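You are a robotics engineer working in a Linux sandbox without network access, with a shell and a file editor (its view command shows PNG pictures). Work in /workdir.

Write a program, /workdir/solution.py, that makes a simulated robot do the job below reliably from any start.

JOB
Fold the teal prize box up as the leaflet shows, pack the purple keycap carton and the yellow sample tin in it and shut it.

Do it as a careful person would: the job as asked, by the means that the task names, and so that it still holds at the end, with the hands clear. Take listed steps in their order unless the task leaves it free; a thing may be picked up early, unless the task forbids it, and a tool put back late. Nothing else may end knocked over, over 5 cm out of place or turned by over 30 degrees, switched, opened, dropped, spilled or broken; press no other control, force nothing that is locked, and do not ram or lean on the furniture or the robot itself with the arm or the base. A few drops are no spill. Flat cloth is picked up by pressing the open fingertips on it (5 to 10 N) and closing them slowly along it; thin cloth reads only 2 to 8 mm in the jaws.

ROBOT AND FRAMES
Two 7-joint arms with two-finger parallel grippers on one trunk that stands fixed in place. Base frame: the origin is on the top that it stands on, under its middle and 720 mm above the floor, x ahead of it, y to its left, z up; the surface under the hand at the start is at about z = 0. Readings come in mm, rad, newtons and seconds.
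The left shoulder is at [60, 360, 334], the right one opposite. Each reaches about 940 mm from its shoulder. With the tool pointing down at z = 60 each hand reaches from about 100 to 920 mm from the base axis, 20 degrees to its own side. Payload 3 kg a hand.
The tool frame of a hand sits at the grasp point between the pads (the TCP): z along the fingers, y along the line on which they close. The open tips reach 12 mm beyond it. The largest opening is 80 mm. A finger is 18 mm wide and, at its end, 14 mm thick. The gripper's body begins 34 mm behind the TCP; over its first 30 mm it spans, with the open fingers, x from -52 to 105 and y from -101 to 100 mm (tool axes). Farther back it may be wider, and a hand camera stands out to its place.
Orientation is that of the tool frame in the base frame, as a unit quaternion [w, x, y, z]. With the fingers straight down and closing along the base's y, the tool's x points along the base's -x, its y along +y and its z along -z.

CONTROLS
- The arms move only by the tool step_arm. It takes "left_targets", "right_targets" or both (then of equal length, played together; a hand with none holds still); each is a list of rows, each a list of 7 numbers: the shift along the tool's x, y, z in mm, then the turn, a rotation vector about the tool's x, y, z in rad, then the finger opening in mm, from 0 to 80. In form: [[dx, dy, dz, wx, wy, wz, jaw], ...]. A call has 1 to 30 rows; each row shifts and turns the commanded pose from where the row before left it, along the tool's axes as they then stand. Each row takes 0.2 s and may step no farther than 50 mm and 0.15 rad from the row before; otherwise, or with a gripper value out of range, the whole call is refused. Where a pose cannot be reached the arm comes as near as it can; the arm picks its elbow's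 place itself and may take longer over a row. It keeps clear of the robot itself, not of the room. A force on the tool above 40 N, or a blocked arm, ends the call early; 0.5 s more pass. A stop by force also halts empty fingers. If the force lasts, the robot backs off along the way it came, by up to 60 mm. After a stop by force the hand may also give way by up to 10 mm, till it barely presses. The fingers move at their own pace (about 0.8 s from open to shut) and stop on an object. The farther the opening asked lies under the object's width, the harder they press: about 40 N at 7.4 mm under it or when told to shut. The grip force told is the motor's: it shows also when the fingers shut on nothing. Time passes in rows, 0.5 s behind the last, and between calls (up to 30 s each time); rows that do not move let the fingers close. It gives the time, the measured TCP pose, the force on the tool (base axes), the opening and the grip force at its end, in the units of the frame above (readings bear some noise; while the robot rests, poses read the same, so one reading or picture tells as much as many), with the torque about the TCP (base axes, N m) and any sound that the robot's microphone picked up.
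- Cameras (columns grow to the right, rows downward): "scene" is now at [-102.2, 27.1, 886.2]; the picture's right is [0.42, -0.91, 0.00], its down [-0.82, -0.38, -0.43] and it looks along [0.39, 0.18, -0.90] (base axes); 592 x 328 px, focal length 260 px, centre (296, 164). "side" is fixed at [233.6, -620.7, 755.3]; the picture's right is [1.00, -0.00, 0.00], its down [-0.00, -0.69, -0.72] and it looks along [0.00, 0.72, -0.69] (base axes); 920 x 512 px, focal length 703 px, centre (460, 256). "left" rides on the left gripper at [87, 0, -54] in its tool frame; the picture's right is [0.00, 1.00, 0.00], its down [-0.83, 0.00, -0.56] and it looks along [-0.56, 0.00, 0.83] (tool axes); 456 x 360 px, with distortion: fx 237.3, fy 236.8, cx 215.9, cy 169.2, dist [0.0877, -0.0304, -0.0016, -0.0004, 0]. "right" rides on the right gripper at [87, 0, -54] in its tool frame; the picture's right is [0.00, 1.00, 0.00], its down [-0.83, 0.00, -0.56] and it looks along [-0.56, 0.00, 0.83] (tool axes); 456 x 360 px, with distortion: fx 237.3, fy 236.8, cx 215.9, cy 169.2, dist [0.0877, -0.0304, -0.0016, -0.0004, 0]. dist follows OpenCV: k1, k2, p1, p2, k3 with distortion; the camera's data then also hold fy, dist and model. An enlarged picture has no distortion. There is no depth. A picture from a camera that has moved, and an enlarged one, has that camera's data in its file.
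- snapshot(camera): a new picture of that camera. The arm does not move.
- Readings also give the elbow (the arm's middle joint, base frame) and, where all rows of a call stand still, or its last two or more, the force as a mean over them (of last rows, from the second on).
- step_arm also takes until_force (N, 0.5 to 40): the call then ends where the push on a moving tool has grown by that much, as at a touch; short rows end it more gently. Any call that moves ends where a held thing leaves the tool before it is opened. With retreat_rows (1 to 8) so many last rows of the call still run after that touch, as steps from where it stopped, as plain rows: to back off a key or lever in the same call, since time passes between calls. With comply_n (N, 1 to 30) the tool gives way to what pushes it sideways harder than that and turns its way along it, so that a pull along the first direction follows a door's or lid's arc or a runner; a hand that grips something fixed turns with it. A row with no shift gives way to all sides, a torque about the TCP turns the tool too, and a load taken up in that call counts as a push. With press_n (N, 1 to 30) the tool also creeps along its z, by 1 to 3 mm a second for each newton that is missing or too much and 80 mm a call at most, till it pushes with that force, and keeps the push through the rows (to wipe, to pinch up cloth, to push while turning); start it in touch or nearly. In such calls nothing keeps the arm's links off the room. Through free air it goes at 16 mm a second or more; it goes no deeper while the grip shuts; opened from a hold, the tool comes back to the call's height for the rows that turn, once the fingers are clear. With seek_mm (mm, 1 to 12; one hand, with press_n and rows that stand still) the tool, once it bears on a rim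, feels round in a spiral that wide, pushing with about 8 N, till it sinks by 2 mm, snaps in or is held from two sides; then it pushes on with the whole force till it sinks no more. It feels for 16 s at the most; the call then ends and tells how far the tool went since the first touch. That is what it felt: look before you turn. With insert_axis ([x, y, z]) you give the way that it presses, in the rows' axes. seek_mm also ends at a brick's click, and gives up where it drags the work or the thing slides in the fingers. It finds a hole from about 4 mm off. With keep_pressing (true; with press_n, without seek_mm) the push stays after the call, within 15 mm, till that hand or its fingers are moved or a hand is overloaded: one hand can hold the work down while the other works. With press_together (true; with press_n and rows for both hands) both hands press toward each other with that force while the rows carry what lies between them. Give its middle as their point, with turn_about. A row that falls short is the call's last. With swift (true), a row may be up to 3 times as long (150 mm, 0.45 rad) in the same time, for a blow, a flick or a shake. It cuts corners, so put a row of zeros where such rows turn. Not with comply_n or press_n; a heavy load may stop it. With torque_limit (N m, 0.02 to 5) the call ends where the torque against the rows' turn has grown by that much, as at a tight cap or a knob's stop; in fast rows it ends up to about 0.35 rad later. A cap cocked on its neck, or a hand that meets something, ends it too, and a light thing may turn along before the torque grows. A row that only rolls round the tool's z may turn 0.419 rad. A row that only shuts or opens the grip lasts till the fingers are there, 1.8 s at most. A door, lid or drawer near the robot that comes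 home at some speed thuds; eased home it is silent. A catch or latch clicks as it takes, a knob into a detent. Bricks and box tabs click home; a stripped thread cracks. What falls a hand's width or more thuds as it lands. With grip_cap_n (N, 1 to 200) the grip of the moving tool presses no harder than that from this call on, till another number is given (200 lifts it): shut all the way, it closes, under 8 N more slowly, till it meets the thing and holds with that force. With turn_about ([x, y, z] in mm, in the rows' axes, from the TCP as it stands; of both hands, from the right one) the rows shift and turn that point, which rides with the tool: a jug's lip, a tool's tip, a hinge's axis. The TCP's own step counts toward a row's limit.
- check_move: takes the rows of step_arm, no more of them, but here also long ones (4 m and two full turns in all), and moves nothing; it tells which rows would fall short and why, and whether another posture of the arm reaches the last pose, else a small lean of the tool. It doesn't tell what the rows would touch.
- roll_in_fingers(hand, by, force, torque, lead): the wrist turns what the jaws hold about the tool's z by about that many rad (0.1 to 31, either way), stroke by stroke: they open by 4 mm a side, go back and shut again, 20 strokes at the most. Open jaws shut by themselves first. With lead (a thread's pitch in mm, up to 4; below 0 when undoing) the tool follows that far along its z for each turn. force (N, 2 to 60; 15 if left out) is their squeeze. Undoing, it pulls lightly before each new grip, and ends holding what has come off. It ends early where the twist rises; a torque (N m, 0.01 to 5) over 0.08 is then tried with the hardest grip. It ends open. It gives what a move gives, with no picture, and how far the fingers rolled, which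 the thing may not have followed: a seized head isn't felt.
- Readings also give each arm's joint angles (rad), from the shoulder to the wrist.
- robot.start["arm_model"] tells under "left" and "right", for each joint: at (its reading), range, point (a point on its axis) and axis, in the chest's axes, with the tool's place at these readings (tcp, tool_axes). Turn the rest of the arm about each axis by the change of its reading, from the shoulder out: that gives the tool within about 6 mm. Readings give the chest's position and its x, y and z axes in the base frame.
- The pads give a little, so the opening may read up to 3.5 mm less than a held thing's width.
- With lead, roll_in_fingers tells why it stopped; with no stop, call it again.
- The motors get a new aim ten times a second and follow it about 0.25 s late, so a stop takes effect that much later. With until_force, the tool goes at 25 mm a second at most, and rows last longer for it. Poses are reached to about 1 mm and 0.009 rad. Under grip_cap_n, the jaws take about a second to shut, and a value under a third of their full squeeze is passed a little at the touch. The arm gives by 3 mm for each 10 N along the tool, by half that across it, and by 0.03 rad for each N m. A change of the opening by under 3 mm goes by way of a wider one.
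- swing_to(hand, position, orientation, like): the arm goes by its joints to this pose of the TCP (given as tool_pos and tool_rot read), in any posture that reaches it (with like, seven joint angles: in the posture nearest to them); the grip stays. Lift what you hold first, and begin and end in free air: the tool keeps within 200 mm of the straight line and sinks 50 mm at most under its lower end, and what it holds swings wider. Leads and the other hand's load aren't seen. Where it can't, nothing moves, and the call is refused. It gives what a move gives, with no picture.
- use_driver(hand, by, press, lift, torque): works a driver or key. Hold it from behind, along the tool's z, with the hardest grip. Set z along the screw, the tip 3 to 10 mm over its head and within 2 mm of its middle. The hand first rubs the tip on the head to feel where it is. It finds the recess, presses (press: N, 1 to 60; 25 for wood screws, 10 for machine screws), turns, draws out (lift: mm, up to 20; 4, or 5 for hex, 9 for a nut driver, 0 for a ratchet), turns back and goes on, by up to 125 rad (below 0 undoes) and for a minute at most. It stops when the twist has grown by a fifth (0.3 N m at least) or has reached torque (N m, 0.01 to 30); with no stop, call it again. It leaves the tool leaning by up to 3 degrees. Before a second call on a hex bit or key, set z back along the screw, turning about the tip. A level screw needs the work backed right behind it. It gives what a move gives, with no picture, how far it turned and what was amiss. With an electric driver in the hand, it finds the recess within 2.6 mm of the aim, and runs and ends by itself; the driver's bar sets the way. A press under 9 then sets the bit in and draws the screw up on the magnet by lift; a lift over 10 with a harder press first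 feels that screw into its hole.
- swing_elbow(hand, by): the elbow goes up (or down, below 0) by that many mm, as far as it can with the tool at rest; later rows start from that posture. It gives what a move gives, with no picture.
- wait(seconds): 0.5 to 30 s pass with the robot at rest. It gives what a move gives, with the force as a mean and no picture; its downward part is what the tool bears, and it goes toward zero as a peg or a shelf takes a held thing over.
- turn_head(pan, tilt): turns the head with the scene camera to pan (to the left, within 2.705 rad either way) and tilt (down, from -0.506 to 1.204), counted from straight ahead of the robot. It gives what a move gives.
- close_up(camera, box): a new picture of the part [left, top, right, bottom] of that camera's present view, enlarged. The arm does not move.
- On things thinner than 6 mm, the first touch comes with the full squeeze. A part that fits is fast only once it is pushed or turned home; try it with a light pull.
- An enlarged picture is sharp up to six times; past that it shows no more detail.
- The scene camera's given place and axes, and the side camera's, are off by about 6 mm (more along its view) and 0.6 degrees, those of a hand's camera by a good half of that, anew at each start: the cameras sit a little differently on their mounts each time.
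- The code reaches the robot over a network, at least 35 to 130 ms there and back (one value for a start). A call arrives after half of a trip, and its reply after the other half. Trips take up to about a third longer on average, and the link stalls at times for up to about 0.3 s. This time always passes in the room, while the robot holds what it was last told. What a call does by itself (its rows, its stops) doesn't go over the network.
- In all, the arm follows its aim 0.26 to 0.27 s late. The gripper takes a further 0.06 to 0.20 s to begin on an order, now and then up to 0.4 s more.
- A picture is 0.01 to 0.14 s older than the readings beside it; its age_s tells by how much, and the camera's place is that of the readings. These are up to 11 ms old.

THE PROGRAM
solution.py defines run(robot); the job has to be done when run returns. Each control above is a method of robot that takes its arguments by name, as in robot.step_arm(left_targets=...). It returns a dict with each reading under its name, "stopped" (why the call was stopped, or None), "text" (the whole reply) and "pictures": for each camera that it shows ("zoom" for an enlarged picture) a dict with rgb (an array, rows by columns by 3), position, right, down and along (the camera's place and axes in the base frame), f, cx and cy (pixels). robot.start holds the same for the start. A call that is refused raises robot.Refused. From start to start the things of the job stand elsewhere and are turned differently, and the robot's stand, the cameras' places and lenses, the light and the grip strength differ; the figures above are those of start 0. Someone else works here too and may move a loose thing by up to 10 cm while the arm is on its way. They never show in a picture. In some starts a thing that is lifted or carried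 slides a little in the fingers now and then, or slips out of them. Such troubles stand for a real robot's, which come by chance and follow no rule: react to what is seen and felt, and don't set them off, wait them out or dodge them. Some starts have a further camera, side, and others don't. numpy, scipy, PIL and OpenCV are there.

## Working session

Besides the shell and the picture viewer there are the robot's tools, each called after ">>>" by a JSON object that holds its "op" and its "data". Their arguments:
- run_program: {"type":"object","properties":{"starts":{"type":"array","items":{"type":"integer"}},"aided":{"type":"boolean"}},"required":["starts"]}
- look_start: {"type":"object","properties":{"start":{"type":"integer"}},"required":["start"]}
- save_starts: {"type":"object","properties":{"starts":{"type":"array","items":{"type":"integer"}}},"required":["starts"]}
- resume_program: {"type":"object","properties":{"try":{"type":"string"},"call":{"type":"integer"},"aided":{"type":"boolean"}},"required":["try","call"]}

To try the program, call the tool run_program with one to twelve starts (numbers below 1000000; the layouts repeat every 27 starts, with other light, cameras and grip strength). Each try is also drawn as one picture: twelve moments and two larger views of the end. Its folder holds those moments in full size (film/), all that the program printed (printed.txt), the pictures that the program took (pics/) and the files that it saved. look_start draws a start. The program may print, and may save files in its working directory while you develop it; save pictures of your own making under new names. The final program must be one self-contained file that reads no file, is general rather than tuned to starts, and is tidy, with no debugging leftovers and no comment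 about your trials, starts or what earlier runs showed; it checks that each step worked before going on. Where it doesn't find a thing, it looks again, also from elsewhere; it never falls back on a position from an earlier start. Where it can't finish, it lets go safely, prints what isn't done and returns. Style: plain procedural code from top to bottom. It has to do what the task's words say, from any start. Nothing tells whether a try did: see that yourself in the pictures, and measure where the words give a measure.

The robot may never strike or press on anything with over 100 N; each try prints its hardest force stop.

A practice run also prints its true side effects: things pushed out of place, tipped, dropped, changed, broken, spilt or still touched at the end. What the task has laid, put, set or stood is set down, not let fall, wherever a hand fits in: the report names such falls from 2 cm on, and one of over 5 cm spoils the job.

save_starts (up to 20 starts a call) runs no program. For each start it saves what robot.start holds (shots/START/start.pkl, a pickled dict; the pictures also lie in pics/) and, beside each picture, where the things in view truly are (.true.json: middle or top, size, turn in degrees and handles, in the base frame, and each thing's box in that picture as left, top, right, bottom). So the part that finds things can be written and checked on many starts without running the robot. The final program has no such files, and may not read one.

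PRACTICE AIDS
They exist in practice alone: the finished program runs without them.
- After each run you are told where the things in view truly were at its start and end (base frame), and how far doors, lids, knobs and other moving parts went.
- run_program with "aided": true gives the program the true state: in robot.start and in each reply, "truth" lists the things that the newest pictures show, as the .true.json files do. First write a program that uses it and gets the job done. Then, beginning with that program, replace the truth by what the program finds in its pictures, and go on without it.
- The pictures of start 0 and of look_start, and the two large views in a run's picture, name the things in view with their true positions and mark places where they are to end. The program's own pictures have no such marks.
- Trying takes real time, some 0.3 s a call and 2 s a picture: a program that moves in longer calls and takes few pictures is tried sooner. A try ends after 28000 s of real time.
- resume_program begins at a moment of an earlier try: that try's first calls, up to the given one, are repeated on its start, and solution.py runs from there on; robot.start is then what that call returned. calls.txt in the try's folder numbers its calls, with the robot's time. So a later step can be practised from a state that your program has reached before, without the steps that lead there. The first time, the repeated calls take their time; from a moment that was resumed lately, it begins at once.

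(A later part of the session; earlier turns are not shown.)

```bash
cd /workdir && cat src/a_kin.py src/b_box.py src/c_move.py
```

```text
import re

import cv2
import numpy as np
from scipy import ndimage, sparse
from scipy.sparse import csgraph
from scipy.spatial.transform import Rotation

# Lengths are in mm. Folding angles and leans are in degrees, all other angles in radians.

UP = np.array([0., 0., 1.])
HANDS = ('left', 'right')
OTHER = {'left': 'right', 'right': 'left'}
state = {'random': np.random.default_rng(0)}


class Trouble(Exception):
    """A step did not work."""


def turned(axis, degrees):
    return Rotation.from_rotvec(np.radians(degrees) * np.asarray(axis, float)).as_matrix()


def wrapped(angle):
    return (angle + np.pi) % (2 * np.pi) - np.pi


# ---------------------------------------------------------------- the arms

MIRROR = {'right': np.array([1., 1., 1.]), 'left': np.array([1., -1., 1.])}
SHOULDER = np.array([60., -360., 334.])
LOW = np.array([-2.862, -1.728, -2.862, 0.105, -2.862, -0.576, -3.648])
HIGH = np.array([2.862, 1.728, 2.862, 3.037, 2.862, 3.124, 2.077])
LINKS = np.array([[0, 0, 0], [0, 0, 0], [82.5, 0, 316], [-82.5, 0, 384], [0, 0, 0], [-88, 0, 107], [0, 0, 100.]])
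BALLS = [np.array(link, float) for link in (
    [(0, -70, 0, 62), (0, -15, 0, 62)],
    [(0, 70, 0, 62), (0, 0, 105, 60), (0, 0, 170, 60)],
    [(0, 0, 230, 60), (40, 25, 280, 56), (82, 55, 316, 56)],
    [(0, -55, 0, 56), (-45, -20, 50, 58), (-82, 0, 105, 58)],
    [(0, 0, -220, 57), (0, 35, -165, 48), (0, 70, -110, 40), (0, 82, -58, 40), (0, 80, 0, 50), (0, 30, 0, 50)],
    [(0, -8, 0, 48), (-45, 0, 0, 48), (-86, 0, -36, 47), (-88, 0, 20, 47)],
    [(0, 0, -38, 48), (0, 0, 5, 46), (0, -72, 38, 35), (0, -28, 38, 35), (0, 28, 38, 35), (0, 72, 38, 35),
     (86, 0, 40, 25), (55, 0, 12, 24), (-35, 0, 38, 23), (0, -20, 82, 20), (0, 20, 82, 20), (0, 0, 100, 14)])]
RADII = np.concatenate([link[:, 3] for link in BALLS])
FIRST_FREE, FIRST_WRIST, FIRST_HAND = 5, 15, 21
WIDE = RADII + 7 * (np.arange(len(RADII)) <= FIRST_HAND)
TIP = 12.2
PAD = np.array([8.6, 14.5])
BODY = np.array([[[-24, -101, -100], [24, 101, -34]], [[-52, -20, -80], [-24, 20, -44]],
                 [[75, -24, -90], [105, 24, -45]], [[24, -20, -110], [75, 20, -70]]], float)


def spin(R, angle, about_z):
    c, s = np.cos(angle)[..., None], np.sin(angle)[..., None]
    x, y, z = R[..., 0], R[..., 1], R[..., 2]
    axes = [c * x + s * y, c * y - s * x, z] if about_z else [c * x - s * z, y, c * z + s * x]
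    return np.stack(np.broadcast_arrays(*axes), -1)


def chain(hand, q):
    """Tool position, tool axes, covering balls and Jacobian at joint angles q."""
    m = MIRROR[hand]
    R = np.broadcast_to(np.eye(3), q.shape[:-1] + (3, 3))
    p = np.broadcast_to(SHOULDER, q.shape[:-1] + (3,))
    pivots, axes, balls = [], [], []
    for i in range(7):
        pivots.append(p)
        axes.append(R[..., 1 if i % 2 else 2])
        R = spin(R, q[..., i], i % 2 == 0)
        balls.append(p[..., None, :] + BALLS[i][:, :3] @ R.swapaxes(-1, -2))
        p = p + R @ LINKS[i]
    axes = np.stack(axes, -2) * m
    lever = (p[..., None, :] - np.stack(pivots, -2)) * m / 1000
    jacobian = np.concatenate([np.cross(axes, lever), axes], -1).swapaxes(-1, -2) * m[1]
    return p * m, R * m * m[:, None], np.concatenate(balls, -2) * m, jacobian


def posture(hand, p, R, twist):
    """Joint angles for a tool pose; twist swings the forearm out of the plane through the shoulder."""
    m = MIRROR[hand]
    R = R * m * m[:, None]
    d = p * m - 207 * R[..., 2] - SHOULDER
    q7 = np.arctan2((d * R[..., 1]).sum(-1), -(d * R[..., 0]).sum(-1)) + twist
    q7 = wrapped(q7 + np.pi / 4) - np.pi / 4
    R6 = spin(R, -q7, True)
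    w = np.einsum('...i,...ij->...j', d + 88 * R6[..., 0], R6)
    bend = ((w * w).sum(-1) - 326.59 ** 2 - 392.76 ** 2) / (2 * 326.59 * 392.76)
    q4 = 0.467 + np.arccos(np.clip(bend, -1, 1))
    wx = 82.5 * np.cos(q4) - 316 * np.sin(q4) - 82.5
    wz = 82.5 * np.sin(q4) + 316 * np.cos(q4) + 384
    q5 = np.arcsin(np.clip(-w[..., 1] / wx, -1, 1))
    q6 = (np.arctan2(np.cos(q5) * wx, wz) - np.arctan2(w[..., 0], w[..., 2]) + 2) % (2 * np.pi) - 2
    R3 = spin(spin(spin(R6, -q6, False), -q5, True), -q4, False)
    both = [np.stack([np.arctan2(s * R3[..., 1, 2], s * R3[..., 0, 2]), s * np.arccos(np.clip(R3[..., 2, 2], -1, 1)),
                      np.arctan2(s * R3[..., 2, 1], -s * R3[..., 2, 0]), q4, q5, q6, q7], -1) for s in (1, -1)]
    wound = [np.abs(q[..., [0, 2]]).max(-1) for q in both]
    q = np.where((wound[0] <= wound[1])[..., None], *both)
    return np.where(((np.abs(bend) < 0.97) & (np.abs(q5) < 1.4))[..., None], q, 9.)


def slack(q):
    """How far the joints are from their ends, as a rough distance at the tool."""
    return 250 * np.minimum(q - LOW, HIGH - q).min(-1)


def follow(hand, q, p, R):
    """Joint angles that the arm takes when it steps from q to a nearby tool pose."""
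    for _ in range(3):
        p0, R0, _, jacobian = chain(hand, q)
        E = R @ R0.swapaxes(-1, -2)
        turn = np.stack([E[..., 2, 1] - E[..., 1, 2], E[..., 0, 2] - E[..., 2, 0], E[..., 1, 0] - E[..., 0, 1]], -1) / 2
        error = np.concatenate([(p - p0) / 1000, turn], -1)[..., None]
        back = jacobian.swapaxes(-1, -2)
        q = q + (back @ np.linalg.solve(jacobian @ back + 1e-4 * np.eye(6), error))[..., 0]
    return q


def tool(camera_side, lean=(0, 0, 0)):
    """Fingers down, camera toward camera_side, wrist leaning toward lean by its length in degrees."""
    x = np.asarray(camera_side, float)
    return turned(np.cross(UP, lean), 1) @ np.column_stack([x, np.cross(-UP, x), -UP])


def tip_at(point, R, jaw=0., toward=None):
    """Tool position that puts the fingertips' lowest part at point, with their middle or their leading edge."""
    corners = np.array([[x * PAD[0], y * (PAD[1] + jaw / 2), TIP] for x in (-1, 1) for y in (-1, 1)]) @ R.T
    offset = np.append(corners.mean(0)[:2], corners[:, 2].min())
    if toward is not None:
        offset = offset + toward * ((corners - offset) @ toward).max()
    return point - offset


# ---------------------------------------------------------------- the box
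# Box axes: u across, v toward the lid, from the middle of the floor. A pose is x, y and the direction of u.

def whole(half):
    return half + [(-u, v) for u, v in half[::-1]]


def panel(parent, outward, crease, outline):
    outline = np.array([(u, v, 0.) for u, v in outline])
    outward = np.array([*outward, 0.])
    rim = [np.linspace(a, b, int(np.linalg.norm(b - a) / 14) + 2)[:-1] for a, b in zip(outline, np.roll(outline, -1, 0))]
    along = np.cross(outward, UP)
    middle = ((outline @ along).max() + (outline @ along).min()) / 2
    return {'parent': parent, 'out': outward, 'axis': along, 'hinge': outward * crease + along * middle + 1.5 * UP,
            'reach': (outline @ outward).max() - crease, 'outline': outline + 1.5 * UP,
            'rim': np.concatenate(rim) + 1.5 * UP}


PANELS = {
    'floor': panel(None, (0, 1), 0, whole([(89.5, -76.5), (89.5, 76.5)])),
    'front wall': panel('floor', (0, -1), 76.5, whole([(89, -129.5), (89, -76.5)])),
    'wall top': panel('front wall', (0, -1), 129.5, whole([(86, -136.3), (86, -129.5)])),
    'inner wall': panel('wall top', (0, -1), 136.3, whole([(83, -185), (86, -136.3)])),
    'back wall': panel('floor', (0, 1), 76.5, whole([(89, 76.5), (89, 129.6)])),
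    'lid': panel('back wall', (0, 1), 129.6, whole([(85, 129.6), (85, 272.7)])),
    'lid flap': panel('lid', (0, 1), 272.7, whole([(80, 272.7), (68, 316)]))}
for sign, word in ((1, 'right'), (-1, 'left')):
    PANELS[word + ' side'] = panel('floor', (sign, 0), 89.5, [
        (sign * u, v) for u, v in ((89.5, -73), (142.5, -73), (142.5, 73), (89.5, 73))])
    PANELS[word + ' lid wing'] = panel('lid', (sign, 0), 85, [
        (sign * u, v) for u, v in ((85, 135), (100, 143), (117, 161), (128.5, 185), (128.5, 247), (85, 264))])
    for end, place in ((-1, ' front ear'), (1, ' back ear')):
        PANELS[word + place] = panel(word + ' side', (0, end), 73, [
            (sign * u, end * v) for u, v in ((92, 73), (139.5, 73), (139.5, 112), (130, 131.5), (92, 131.5))])


def panel_frames(bends):
    """For each panel, the turn and shift that take it from the flat sheet to its place under these folding angles."""
    frames = {'floor': (np.eye(3), np.zeros(3))}
    for name, part in PANELS.items():
        if part['parent']:
            R, t = frames[part['parent']]
            F = turned(part['axis'], bends.get(name, 0.))
            frames[name] = R @ F, t + R @ (part['hinge'] - F @ part['hinge'])
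    return frames


def rim_points(bends, without=()):
    return np.concatenate([PANELS[name]['rim'] @ R.T + t for name, (R, t) in panel_frames(bends).items()
                           if name not in without])


def pose_axes(pose):
    pose = np.asarray(pose)
    return spin(np.broadcast_to(np.eye(3), pose.shape[:-1] + (3, 3)), pose[..., 2], True)


def placed(pose, points):
    """Points in box axes, put into the base frame for one pose or for many."""
    pose = np.asarray(pose)
    moved = np.reshape(points, (-1, 3)) @ pose_axes(pose).swapaxes(-1, -2) + (pose * [1, 1, 0])[..., None, :]
    return moved.reshape(pose.shape[:-1] + np.shape(points))


def on_box(p, R):
    """A tool pose in box axes, put into the base frame."""
    return placed(state['pose'], p), pose_axes(state['pose']) @ R


# ---------------------------------------------------------------- moving

def note(reply):
    state['reply'] = reply
    return reply


def reading(hand, name):
    return np.array(state['reply'][hand + '_' + name], float)


def tool_pose(hand):
    return reading(hand, 'tool_pos'), Rotation.from_quat(np.roll(reading(hand, 'tool_rot'), -1)).as_matrix()


def aim(hand):
    return state['aim'][hand]


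def stepped(poses, step, turn):
    """Fill in a list of tool poses so that no step is longer than given."""
    path = [poses[0]]
    for (p0, R0), (p1, R1) in zip(poses, poses[1:]):
        twist = Rotation.from_matrix(R0.T @ R1).as_rotvec()
        count = int(max(np.linalg.norm(p1 - p0) / step, np.linalg.norm(twist) / turn) + 0.999) or 1
        path += [(p0 + (p1 - p0) * k, R0 @ Rotation.from_rotvec(twist * k).as_matrix())
                 for k in np.arange(1, count + 1) / count]
    return path


def move(hand, way, jaw=None, step=40., turn=0.13, **manner):
    """Move through positions or poses (position, axes). Returns True if a touch ended the move; fails on other stops."""
    poses = [aim(hand)]
    for goal in way:
        poses.append(goal if isinstance(goal, tuple) else (goal, poses[-1][1]))
    path = stepped(poses, step, turn)
    if jaw is not None:
        state['jaw'][hand] = float(jaw)
    while len(path) > 1:
        part = path[:31]
        rows = [[*(R0.T @ (p1 - p0)).tolist(), *Rotation.from_matrix(R0.T @ R1).as_rotvec().tolist(), state['jaw'][hand]]
                for (p0, R0), (p1, R1) in zip(part, part[1:])]
        reply = note(state['robot'].step_arm(**{hand + '_targets': rows}, **manner))
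        why = str(reply['stopped'] or '')
        row = int((re.findall(r'row (\d+)', why) or [len(rows)])[0])
        seen = state['aim'][hand] = tool_pose(hand)
        if 'left the tool' in why:
            path = stepped([seen] + (path[row + 1:] or path[-1:]), step, turn)
        elif 'until_force' in manner and 'line' in why:
            (p0, R), (p1, _) = part[row - 1:row + 1]
            line = (p1 - p0) / max(np.linalg.norm(p1 - p0), 1e-6)
            state['aim'][hand] = p0 + line * ((seen[0] - p0) @ line), R
            trace_move(hand, aim(hand)[0], reply)  #D
            return True
        elif why or 'out of reach' in reply['text']:
            trace_move(hand, seen[0], reply)  #D
            raise Trouble('the %s hand was stopped or fell short' % hand)
        else:
            p, R = part[-1]
            state['aim'][hand] = np.append(p[:2], seen[0][2]) if 'press_n' in manner else p, R
            path = path[30:]
        trace_move(hand, aim(hand)[0], reply)  #D
    return False


def stay(hand, rows, **manner):
    move(hand, [aim(hand)[0]] * rows, **manner)


def settle(hand):
    """In free air the hand is where it was told to be; take that up again if the count has drifted."""
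    p, R = tool_pose(hand)
    if np.linalg.norm(p - aim(hand)[0]) > 1.6:
        state['aim'][hand] = p, aim(hand)[1]


def lower(hand, p, R, jaw=None):
    """Come down onto a pose from above, slowing down toward the end."""
    move(hand, [(p + 32 * UP, R), p + 20 * UP], jaw)
    settle(hand)
    move(hand, [p + 10 * UP, p + 3 * UP, p])


def rise(hand, height=None):
    """Lift the hand straight up. The first step is long enough to take any pressure off at once."""
    p = aim(hand)[0]
    top = np.append(p[:2], max(HOVER if height is None else height, p[2] + 30))
    move(hand, [p + 25 * UP, top])
    settle(hand)
    if aim(hand)[0][2] < top[2] - 4:
        move(hand, [top])


def swing(hand, q):
    """Go to a posture by the joints. Returns False if the robot refuses."""
    robot = state['robot']
    p, R = chain(hand, q)[:2]
    try:
        reply = note(robot.swing_to(hand=hand, position=p.tolist(), like=q.tolist(),
                                    orientation=np.roll(Rotation.from_matrix(R).as_quat(), 1).tolist()))
    except robot.Refused as why:  #D
        log('  REFUSED swing', hand, q.round(2).tolist(), joints(OTHER[hand]).tolist(), why)  #D
        return False  #D
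    except robot.Refused:
        return False
    state['aim'][hand] = p, R
    trace_swing(hand, q, reply)  #D
    if reply['stopped'] or np.linalg.norm(tool_pose(hand)[0] - p) > 6:
        state['aim'][hand] = tool_pose(hand)
        raise Trouble('the %s arm did not get to its place' % hand)
    return True
```

```bash
cd /workdir && cat src/d_plan.py src/e_steps.py
```

```text
# ---------------------------------------------------------------- planning

CELL = 10.
CORNER = np.array([-400., -900., 0.])
SHAPE = (135, 181, 75)
CELLS = CORNER + CELL * np.stack(np.meshgrid(*map(np.arange, SHAPE[:2]), 0, indexing='ij'), -1)[:, :, 0]
GRID = [np.arange(40., 561, 20), np.arange(-440., 501, 20), np.radians(np.arange(-180., 180, 10))]
POSES = np.stack(np.meshgrid(*GRID, indexing='ij'), -1)
HOVER = 105.
TWISTS = np.array([0., 0.35, -0.35, 0.7, -0.7, 1.05, -1.05])
ROOMY = 22.
HOME = np.array([-0.55, -0.3, 0., 2.2, 0., 1.25, -0.5])


def lookup(field, points):
    index = (points - CORNER)[..., :field.ndim] / CELL
    return ndimage.map_coordinates(field, np.moveaxis(index, -1, 0), order=1, mode='nearest')


def least_over_grid(field, points):
    """For each pose of the grid, the least value of a map under these points of the box."""
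    fine = ndimage.zoom(field, [(2 * n - 1) / n for n in field.shape], order=1)
    rows, columns = (np.round((GRID[i] - CORNER[i]) * 2 / CELL).astype(int) for i in (0, 1))
    least = np.empty(POSES.shape[:3])
    for i, yaw in enumerate(GRID[2]):
        shift = np.round(placed([0, 0, yaw], points) * 2 / CELL).astype(int)
        least[..., i] = fine[np.clip(rows[:, None, None] + shift[:, 0], 0, fine.shape[0] - 1),
                             np.clip(columns[:, None] + shift[:, 1], 0, fine.shape[1] - 1)].min(-1)
    return least


def map_room(heights, table):
    """Turn a map of the things' heights and of the table top into distances, with the robot's stand added."""
    z = CELL * np.arange(SHAPE[2])
    x, y = CELLS[..., 0, None], CELLS[..., 1, None]
    pole = np.hypot(x + 0.2 * np.maximum(z - 130, 0), y) < np.where(z <= 130, 44, 28)
    feet = np.hypot(x - np.clip(x, -20, 60), np.abs(y) - 360)
    shoulders = np.sqrt((x - SHOULDER[0]) ** 2 + (np.abs(y) + SHOULDER[1]) ** 2 + (z - SHOULDER[2]) ** 2) < 100
    solid = ((z < heights[..., None]) & (heights[..., None] > 0)) | pole | shoulders | (feet < np.where(z < 180, 105, 78)) & (z < 280)
    state['space'] = (CELL * ndimage.distance_transform_edt(~solid) - CELL / 2).astype('f4')
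    state['stand'] = signed_distance(((np.hypot(x, y) < 56) | (feet < 78))[..., 0])
    state['ground'] = signed_distance(heights > 0)
    state['table'] = -signed_distance(table)


def signed_distance(inside):
    return CELL * np.where(inside, 0.5 - ndimage.distance_transform_edt(inside), ndimage.distance_transform_edt(~inside) - 0.5)


def ball_gap(a, b, ra=WIDE, rb=WIDE):
    """Smallest gap between two sets of balls."""
    square = (a * a).sum(-1)[..., :, None] + (b * b).sum(-1)[..., None, :] - 2 * a @ b.swapaxes(-1, -2)
    return (np.sqrt(np.maximum(square, 0)) - ra[:, None] - rb).min((-1, -2))


def freedom(hand, q):
    """The room that an arm has toward its joints' ends, the things around and itself, and its balls."""
    balls = chain(hand, q)[2]
    around = (lookup(state['space'], balls[..., FIRST_FREE:, :]) - RADII[FIRST_FREE:]).min(-1)
    above = (balls[..., FIRST_FREE:FIRST_WRIST + 6, 2] - RADII[FIRST_FREE:FIRST_WRIST + 6]).min(-1) - 55
    own = ball_gap(balls[..., :FIRST_FREE, :], balls[..., FIRST_WRIST:, :], RADII[:FIRST_FREE], RADII[FIRST_WRIST:])
    return np.min([slack(q), around, above, own], 0), balls


def body_gap(p, R, points, jaw=None):
    """Gap between the gripper's body and points or the table, in the same axes. With jaw, the fingers count for points that stand up."""
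    local = (points - p) @ R
    outside = np.maximum(BODY[:, 0] - local[:, None], local[:, None] - BODY[:, 1]).max(-1).min()
    if jaw is not None:
        beside = np.abs(local[points[:, 2] > 12] - [0, 0, -11]) - [PAD[0] + 3, jaw / 2 + PAD[1] + 3, 23]
        outside = min(outside, beside.max(-1).min(initial=99))
    return min(outside, p[2] + np.minimum(BODY[:, 0] * R[2], BODY[:, 1] * R[2]).sum(-1).min())


def ways(hand, options, poses, keep):
    """For each box pose, the best few postures in which an arm can go through the key poses of one of the options."""
    p = placed(poses, np.array([[key[0] for key in option['keys']] for option in options]))
    R = pose_axes(poses)[:, None, None] @ np.array([[key[1] for key in option['keys']] for option in options])
    hand_balls = p[..., None, :] + (BALLS[6][:, :3] - LINKS[6]) @ R.swapaxes(-1, -2)
    near = (lookup(state['space'], hand_balls) - BALLS[6][:, 3]).min((-1, -2))
    on_table = lookup(state['table'], placed(poses, np.array([option['spot'] for option in options])))
    which, choice = np.nonzero((near > 0) & (on_table > 25))
    q = posture(hand, p[which, choice][:, None], R[which, choice][:, None], TWISTS[:, None])
    fair = (slack(q).min(-1) > 8) & (np.abs(np.diff(q[..., [4, 5, 6]], axis=-2)).max((-1, -2), initial=0) < 1.2)
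    pair, twist = np.nonzero(fair & (np.cumsum(fair, 1) <= (7 if len(poses) == 1 else 3)))
    q, which, choice = q[pair, twist], which[pair], choice[pair]
    for k in range(1, q.shape[1] if len(poses) == 1 else 0):
        goal = p[which, choice, k], R[which, choice, k]
        halfway = follow(hand, q[:, k - 1], (p[which, choice, k - 1] + goal[0]) / 2, goal[1])
        q[:, k] = follow(hand, halfway, *goal)
    room, balls = freedom(hand, q)
    room = room.min(-1)
    liking = np.array([option.get('cost', 0.) for option in options])[choice] + 3 * np.abs(TWISTS[twist])
    order = np.lexsort((liking - np.minimum(room, ROOMY), which))
    best = {}
    for i in order[room[order] > 0]:
        if len(best.setdefault(which[i], [])) < keep:
            best[which[i]].append(i)
    return {n: {'room': room[i], 'cost': liking[i], 'q': q[i], 'balls': balls[i], 'choice': choice[i]} for n, i in best.items()}


def assignments(step, poses):
    """For each box pose, the best way to share a step between the arms: a score and each role's hand, option and posture."""
    results = [(-99., None)] * len(poses)
    keep = 80 if len(poses) == 1 else 16
    for worker in step.get('hands', HANDS):
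        working = ways(worker, step['worker'], poses, keep // 2)
        open_poses = sorted(working)
        if not open_poses:
            continue
        if 'holder' not in step:
            for n, work in working.items():
                room = np.minimum(work['room'], ball_gap(work['balls'], chain(OTHER[worker], HOME)[2]).min(-1))
                score = np.where(room > 7, np.minimum(room, ROOMY) - 0.5 * work['cost'], -99)
                w = score.argmax()
                if score[w] > results[n][0]:
                    results[n] = score[w], {'worker': dict(step['worker'][work['choice'][w]], hand=worker, q=work['q'][w])}
            continue
        holding = ways(OTHER[worker], step['holder'], poses[open_poses], keep)
        for i, held in holding.items():
            n = open_poses[i]
            work = working[n]
            a, b = held['balls'][:, None], work['balls'][None]
            gaps = np.minimum(ball_gap(a[:, :, -1:], b).min(-1), ball_gap(a[:, :, 0], b[:, :, 0]))
            room = np.minimum(np.minimum(held['room'][:, None], work['room']), gaps)
            score = np.where(room > 7, np.minimum(room, ROOMY) - 0.5 * (held['cost'][:, None] + work['cost']), -99)
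            h, w = np.unravel_index(score.argmax(), score.shape)
            if score[h, w] > results[n][0]:
                results[n] = score[h, w], {
                    'holder': dict(step['holder'][held['choice'][h]], hand=OTHER[worker], q=held['q'][h]),
                    'worker': dict(step['worker'][work['choice'][w]], hand=worker, q=work['q'][w])}
    return results


def joints(hand):
    return reading(hand, 'joint angles')


def find_route(hand, start, goal, other):
    """Postures that take an arm from start to goal, clear of the things, the box and the other arm's posture; or None."""
    other = chain(OTHER[hand], other)[2]
    if ball_gap(chain(hand, goal)[2], other) < 6:
        return None
    box = rim_points(state['bends'])
    box = placed(state['pose'], box[box[:, 2] > 70][::2])
    random = state['random']

    def spare_along(routes):
        q = routes[:, :-1, None] + np.linspace(0, 1, 56 // (routes.shape[1] - 1))[:, None] * np.diff(routes, axis=1)[:, :, None]
        q = q.reshape(len(routes), -1, 7)
        room, balls = freedom(hand, q)
        room = np.min([room, ball_gap(balls, other), (balls[..., 2] - RADII).min(-1) - 62], 0)
        if len(box):
            room = np.minimum(room, ball_gap(balls, box, RADII, np.full(len(box), 8.)))
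        done = np.cumsum(np.abs(np.diff(q, axis=1, prepend=q[:, :1])).max(-1), 1)
        wanted = np.minimum(np.minimum(room[:, :1] - 3 + 60 * done, room[:, -1:] - 3 + 60 * (done[:, -1:] - done)), 25)
        return room - wanted, done[:, -1]

    routes = np.linspace(start, goal, 5)[None]
    for attempt in range(14):
        spare, length = spare_along(routes)
        if spare.min(1).max() > -attempt:
            route = routes[np.where(spare.min(1) > -attempt, length, np.inf).argmin()]
            for kept in ([0, 4], [0, 1, 4], [0, 3, 4], [0, 2, 4], [0, 1, 3, 4], [0, 1, 2, 4], [0, 2, 3, 4]):
                if spare_along(route[None, kept])[0].min() > -attempt:
                    return route[kept]
            return route
        best = routes[np.argsort(length * (3 - np.minimum(spare, 0).mean(1)) - spare.min(1) / 4)[:5]]
        varied = best[random.integers(len(best), size=40)]
        varied[:, 1:4] += random.normal(size=(40, 3, 7)) * random.choice([0, 0.05, 0.15, 0.3], (40, 3, 1))
        lifted = [follow(hand, np.tile(q, (30, 1)), chain(hand, q)[0] + UP * random.uniform(0, 150, (30, 1)), chain(hand, q)[1])
                  for q in (start, goal)]
        pull = random.uniform(0, 1, (30, 1)) * min(attempt, 1)
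        middle = (1 - pull) * (lifted[0] + lifted[1]) / 2 + pull * HOME + random.normal(0, 0.1 * min(attempt, 6), (30, 7))
        fresh = np.stack([np.tile(start, (30, 1)), lifted[0], middle, lifted[1], np.tile(goal, (30, 1))], 1)
        routes = np.concatenate([best, varied, fresh])
    return None


def travel(goals):
    """Take the arms by their joints to these postures, one after the other; by way of their rest posture if need be."""
    for attempt in range(4):
        now = {hand: joints(hand) for hand in HANDS}
        moves = [(hand, q) for hand, q in goals.items() if np.abs(q - now[hand]).max() > 0.02][::(-1) ** attempt]
        orders = [moves, moves[::-1]][:len(moves) or 1] + [[(hand, HOME)] + order for hand in HANDS for order in (moves, moves[::-1])
                                                           if order and order[0][0] != hand and np.abs(now[hand] - HOME).max() > 0.2]
        for order in orders:
            postures, routes = dict(now), []
            for hand, q in order:
                route = find_route(hand, postures[hand], q, postures[OTHER[hand]])
                if route is None:
                    break
                postures[hand] = q
                routes.append((hand, route))
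            else:
                break
        else:
            break
        if all(swing(hand, q) for hand, route in routes for q0, q1 in zip(route, route[1:])
               for q in np.linspace(q0, q1, int(np.abs(q1 - q0).max() / 1.4) + 2)[1:]):
            return
    raise Trouble('the arms have no free way')


def park():
    travel({hand: HOME for hand in sorted(HANDS, key=lambda hand: np.abs(joints(hand) - HOME)[:2].sum())})


# ---------------------------------------------------------------- what each step asks of the two hands

U, V = np.eye(3)[:2]
HOLD_JAW = 76.
LEAN = 20.


def hovering(p, R, height=None):
    return np.append(p[:2], max(height or HOVER, p[2] + 45)), R


def about_back(point, angle):
    """A point turned about the back wall's crease, the way that the back wall folds."""
    part = PANELS['back wall']
    return part['hinge'] + turned(part['axis'], angle) @ (point - part['hinge'])


def holder_options(spots, away, bends, facings, leans=(0, 15, 28, 42)):
    """Ways to press the card onto the table with open fingertips, leaning away from the other hand.

    Once the back wall is creased, the lid stands in the air: the fingers rock it down, and the tray rises meanwhile.
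    """
    raised = bends.get('back wall', 0.)
    F, t = panel_frames(bends)['lid']
    walls = (rim_points(bends) - t) @ F
    options = []
    for spot in spots:
        for facing in facings:
            for lean in leans:
                R = tool(facing, away * lean)
                p = tip_at(spot + 3 * UP, R, HOLD_JAW)
                if abs(R[2, 1]) < 0.01 and body_gap(p, R, walls, HOLD_JAW) > 2:
                    contact = spot + 3 * UP + (p - tip_at(spot + 3 * UP, R, HOLD_JAW, V)) * [0, 1, 0]
                    arc = [p + about_back(contact, angle) - contact for angle in np.arange(raised + 10, 5, -5)] if raised > 12 else []
                    options.append({'keys': [hovering((arc + [p])[0], R, hover_over(bends)), (p, R)], 'spot': spot, 'arc': arc,
                                    'cost': lean / 6})
    return options


def hover_over(bends):
    return max(HOVER, rim_points(bends)[:, 2].max() + 35)


def against(part, angle, R, lap):
    """Tool position that puts the closed fingertips behind a panel that stands at this angle, lap below its edge."""
    out = part['out']
    lean = np.degrees(np.arcsin(-R[:, 2] @ out))
    ray, back = (turned(part['axis'], angle) @ d for d in (out, -UP))
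    edge = part['hinge'] + part['reach'] * ray + 1.5 * back
    corner = edge + lap * (R[:, 2] if angle < 90 - lean else -ray)
    corner = corner + back * max(0, 2 * PAD[0] * np.sin(np.radians(angle + lean - 180)))
    return corner - TIP * R[:, 2] + PAD[0] * np.cross(part['axis'], R[:, 2])


def flat_step(name, peak, bends):
    """Lift a flat panel by its edge and push it over."""
    part = PANELS[name]
    out, side = part['out'], part['axis']
    middle = part['hinge'] * [1, 1, 0] + (16 * V if 'wing' in name else 0)
    part = dict(part, hinge=middle + 1.5 * UP, reach=108.5 if name == 'front wall' else part['reach'])
    depth = middle @ out - (PANELS[part['parent']]['outline'] @ out).min()
    spots = [middle - out * d for d in (depth - 13, depth - 36, depth - 60)]
    workers = []
    for facing in (out, -out):
        upright, leaning = tool(facing), tool(facing, out * LEAN)
        p = tip_at(middle + out * (part['reach'] + 6), upright, toward=-out)
        keys = [hovering(p, upright, hover_over(bends)), (p, upright), (against(part, 50, upright, 0) - 5 * out, upright), (against(part, 25, leaning, 10), leaning),
                (against(part, peak, leaning, 15), leaning)]
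        workers.append({'keys': keys, 'spot': p * [1, 1, 0], 'facing': facing, 'part': part, 'peak': peak})
    return {'holder': holder_options(spots, -out, bends, (out, -out)), 'worker': workers}


def far_holders(bends, toward):
    """Ways to hold the sheet by its lid end (toward 1) or its front end (toward -1)."""
    options = []
    for v in ((150, 200, 250) if toward > 0 else (-150, -172)):
        options += holder_options([v * V], toward * V, bends, (V, -V), (0, 15, 30))
        for sign in (1, -1):
            for u in (0, 55) if toward > 0 else ():
                options += holder_options([max(v, 185) * V + sign * u * U], sign * U, bends, (U, -U), (0, 25))
    return options


def on_ear(name, angle, facing, side=83.):
    """Tool pose that has an ear between the fingers when it stands at this angle."""
    ear = PANELS[name]
    wall = PANELS[ear['parent']]
    F, t = panel_frames({ear['parent']: side, name: angle})[name]
    x, z = facing * ear['out'], -wall['out']
    return F @ (131 * wall['out'] + 114 * ear['out'] + 1.5 * UP) + t, F @ np.column_stack([x, np.cross(z, x), z])


def ear_step(name, bends):
    workers = []
    for facing in (1, -1):
        keys = [on_ear(name, angle, facing) for angle in (0, 45, 90, 148, 90)]
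        workers.append({'keys': [hovering(*keys[0]), *keys, hovering(*keys[-1])], 'spot': np.zeros(3), 'name': name,
                        'facing': facing, 'jaw': 44})
    return {'holder': far_holders(bends, -PANELS[name]['out'][1]), 'worker': workers}


def on_inner_wall(front, inner, along):
    """A point on the back of the inner wall when the front wall and the inner wall stand at these angles to the table."""
    F, t = panel_frames({'front wall': front, 'wall top': 0.75 * (inner - front), 'inner wall': 0.25 * (inner - front)})['inner wall']
    return F @ [0, -136.3 - along, 0] + t


def front_step(bends):
    """One hand holds a side upright by pinching it, so that the front wall has something to stop against."""
    workers, holders = [], []
    for facing in (1, -1):
        R = tool(facing * U)
        for u in (60, -60):
            keys = [(tip_at(np.array(point, float), R), R) for point in ((0, -206, 0), (u, -228, 8), (u, -135, 75), (u, -60, 57), (u, -73, 10))]
            workers.append({'keys': [hovering(*keys[0]), *keys, hovering(*keys[-1])], 'spot': -206 * V, 'shift': u})
        for sign in (1, -1):
            for v, lean in ((54, 0), (54, 15), (54, 30)):
                R = tool(facing * V, lean * V)
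                p = np.array([sign * 89.5, v, 45.])
                holders.append({'keys': [hovering(p, R), (p, R)], 'spot': np.zeros(3), 'pinch': True, 'jaw': 44, 'press': 20, 'cost': lean / 6})
    return {'holder': holders, 'worker': workers}


def tipped(p, R, angle):
    """A tool pose that tips the tray onto its back. The hand turns a little farther, since the card twists between the pads."""
    return about_back(p, -angle), turned(PANELS['back wall']['axis'], -angle - min(angle / 4, 8)) @ R


def back_step(bends):
    """One hand holds the tray by a side and tips it over; the table then pushes the back wall up against the ears."""
    walls = rim_points(bends)
    options = []
    for sign in (1, -1):
        for facing in (V, -V):
            for v, lean in ((-42, 40), (-42, 25), (-42, 10), (-10, 28), (-10, 12)):
                R = tool(facing, -lean * V)
                p = np.array([sign * 89.5, v, 47.])
                keys = [tipped(p, R, angle) for angle in (0, 30, 60, 89)]
                if body_gap(p, R, walls) > 2 and body_gap(*keys[-1], PANELS['lid']['rim']) > 12:
                    options.append({'keys': [hovering(p, R), *keys], 'spot': 130 * V, 'jaw': 44, 'cost': abs(lean - 30) / 6})
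    return {'worker': options}


def on_prize(top, facing, lean, shift):
    """Tool poses above and on a prize whose length lies along v, gripped this far from its middle toward the camera."""
    R = tool(facing * V, facing * lean * V)
    p = top + facing * shift * V - 11 * UP - TIP * R[:, 2]
    return [(p + 60 * UP, R), (p, R)]


def pick_step(top):
    return {'worker': [{'keys': on_prize(top * UP, facing, lean, shift), 'spot': np.zeros(3), 'hold': (lean, shift), 'jaw': 70,
                        'cost': abs(lean) / 1.5 + abs(shift) / 6}
                       for facing in (1, -1) for lean in (0, 10, -10, 20, -20) for shift in (0, 22, -22)]}


def put_step(hand, u, hold):
    options = []
    for facing in (1, -1):
        above, down = on_prize(np.array([u, 0, 20.]), facing, *hold)
        options.append({'keys': [(above[0] + 45 * UP, above[1]), down], 'spot': np.zeros(3)})
    return {'worker': options, 'hands': (hand,)}


def on_lid(back, lid, R, lap):
    """Tool position that puts the closed fingertips behind the lid, lap from its front edge, at these folding angles."""
    part = PANELS['lid']
    return against(dict(part, hinge=about_back(part['hinge'], back)), back + lid, R, lap)


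def on_flap(lid, flap, R):
    """Tool position that puts the fingertips' upper edge on the outside of the flap, halfway down."""
    F, t = panel_frames({'back wall': 90, 'lid': lid, 'lid flap': flap})['lid flap']
    return F @ [0, 294.7, 0] + t - TIP * R[:, 2] + PAD[0] * R[:, 0]


def lid_step(bends):
    """One hand holds the front wall down while the other pushes the lid over. Then they change parts for the flap."""
    workers, holders = [], []
    for facing, lean in ((V, 22), (V, 35), (-V, 35)):
        R = tool(facing, lean * V)
        keys = [(on_lid(back, lid, R, 18), R) for back, lid in ((bends['back wall'], 0), (77, 8), (89, 60))]
        backing = tip_at(np.array([0, 78.5, 40 - lean / 3]), R, toward=-V)
        workers.append({'keys': [hovering(keys[0][0] + 25 * V, R, hover_over(bends)), *keys, (backing, R)], 'spot': np.zeros(3),
                        'cost': lean / 6})
    R = tool(-V, -36 * V)
    for u in (0, 22, -22):
        p = tip_at(np.array([u, -66, 55.]), R, 56, V)
        holders.append({'keys': [hovering(p, R), (p, R), (on_flap(60, 55, R) + u * U, R)], 'spot': np.zeros(3), 'arc': [], 'jaw': 56,
                        'press': 14, 'cost': abs(u) / 10})
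    return {'holder': holders, 'worker': workers}


# ---------------------------------------------------------------- where the box can go

def pose_distance(a, b):
    return np.sqrt(((a - b)[..., :2] ** 2).sum(-1) + (200 * wrapped((a - b)[..., 2])) ** 2)


def box_room(least, bends):
    """Gap between the box and the things around, the robot's stand and the table's edge."""
    rim = rim_points(bends)[::2]
    return np.min([least(state['ground'], rim), least(state['table'], PANELS['floor']['outline'] * 0.6 + 25 * V),
                   least(state['stand'], np.vstack([rim[rim[:, 2] > 4], np.zeros(3)]))], 0)


def room_at(poses, bends):
    return box_room(lambda field, points: lookup(field, placed(poses, points)).min(-1), bends)


def grips(bends):
    """Ways to pinch a panel that stands up, as a handle to slide the box by."""
    walls = rim_points(bends)
    options = []
    for name, shifts in (('left side', (0, 40, -40)), ('right side', (0, 40, -40)), ('left lid wing', (15,)),
                         ('right lid wing', (15,)), ('lid flap', (0, 45, -45)), ('front wall', (0, 50, -50))):
        if not 60 < bends.get(name, 0) < 125:
            continue
        part, (F, t) = PANELS[name], panel_frames({name: max(bends[name], 90)})[name]
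        lean = -part['out'] * max(bends[name] - 90, 0)
        for shift in shifts:
            point = part['hinge'] + part['out'] * (part['reach'] - 9) + shift * np.abs(part['axis'])
            p = F @ point + t + (3.4 * V if name == 'front wall' else 0)
            for facing in (part['axis'], -part['axis']):
                R = tool(facing, lean)
                if body_gap(p, R, walls) > 2:
                    options.append({'keys': [hovering(p, R), (p, R)], 'spot': np.zeros(3), 'name': name,
                                    'cost': abs(shift) / 20 + 4 * ('lid' in name)})
    return options or pressing_grips()


def pressing_grips():
    """Ways to drag the flat sheet by pressing on one of its small panels, which turn best under the fingers."""
    options = []
    for u, v, jaw, cost in ((99, 203, 76, 0), (116, 102, 26, 8), (116, -102, 26, 8), (116, 0, 76, 20)):
        for spot in (np.array([u, v, 3.]), np.array([-u, v, 3.])):
            for facing, lean in ((U, 0), (-U, 0), (U, 20), (-U, 20), (U, -25), (-U, -25)):
                R = tool(facing, facing * lean)
                p = tip_at(spot, R, jaw)
                options.append({'keys': [hovering(p, R), (p, R)], 'spot': spot, 'jaw': jaw, 'cost': cost + abs(lean) / 8})
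    return options


def pose_graph(bends):
    """Effort of sliding the box from its pose to each pose of the grid, the way back from each, and the room there."""
    room = box_room(least_over_grid, bends)
    handles = [least_over_grid(state['space'][..., 9] - 36, p + BALLS[6][2:9, :3] * [1, 1, 0] @ R.T)
               for p, R in (option['keys'][1] for option in grips(bends))]
    price = 1 + np.clip(20 - room, 0, None) ** 2 / 40 + (np.clip(12 - np.max(handles, 0), 0, None) if handles else 0)
    index = np.arange(room.size).reshape(room.shape)
    links = []
    for shift in np.argwhere(np.ones((3, 3, 3)))[14:] - 1:
        target = np.roll(index, -shift, (0, 1, 2))
        inside = (np.abs(POSES.reshape(-1, 3)[target] - POSES)[..., :2].max(-1) < 30) & (np.minimum(room, room.flat[target]) > -15)
        length = np.linalg.norm(shift * [20, 20, 35])
        links.append((length * (price + price.flat[target])[inside] / 2, index[inside], target[inside]))
    apart = pose_distance(POSES, state['pose'])
    near = apart < 42
    links.append((apart[near] * price[near] + 1e-3, np.full(near.sum(), room.size), index[near]))
    weight, a, b = map(np.concatenate, zip(*links))
    graph = sparse.csr_matrix((weight, (a, b)), shape=(room.size + 1,) * 2)
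    effort, before = csgraph.dijkstra(graph, directed=False, indices=room.size, return_predecessors=True)
    return effort[:-1], before[:-1], room.ravel()


def way_to(goal, before):
    """A smoothed row of poses from the box's pose to a pose of the grid."""
    way = []
    while goal < len(before):
        way.insert(0, POSES.reshape(-1, 3)[goal])
        goal = before[goal]
    way = np.array([state['pose'], *way])
    way[:, 2] = np.unwrap(way[:, 2])
    way[1:-1] = (way[:-2] + 2 * way[1:-1] + way[2:]) / 4
    return way
```

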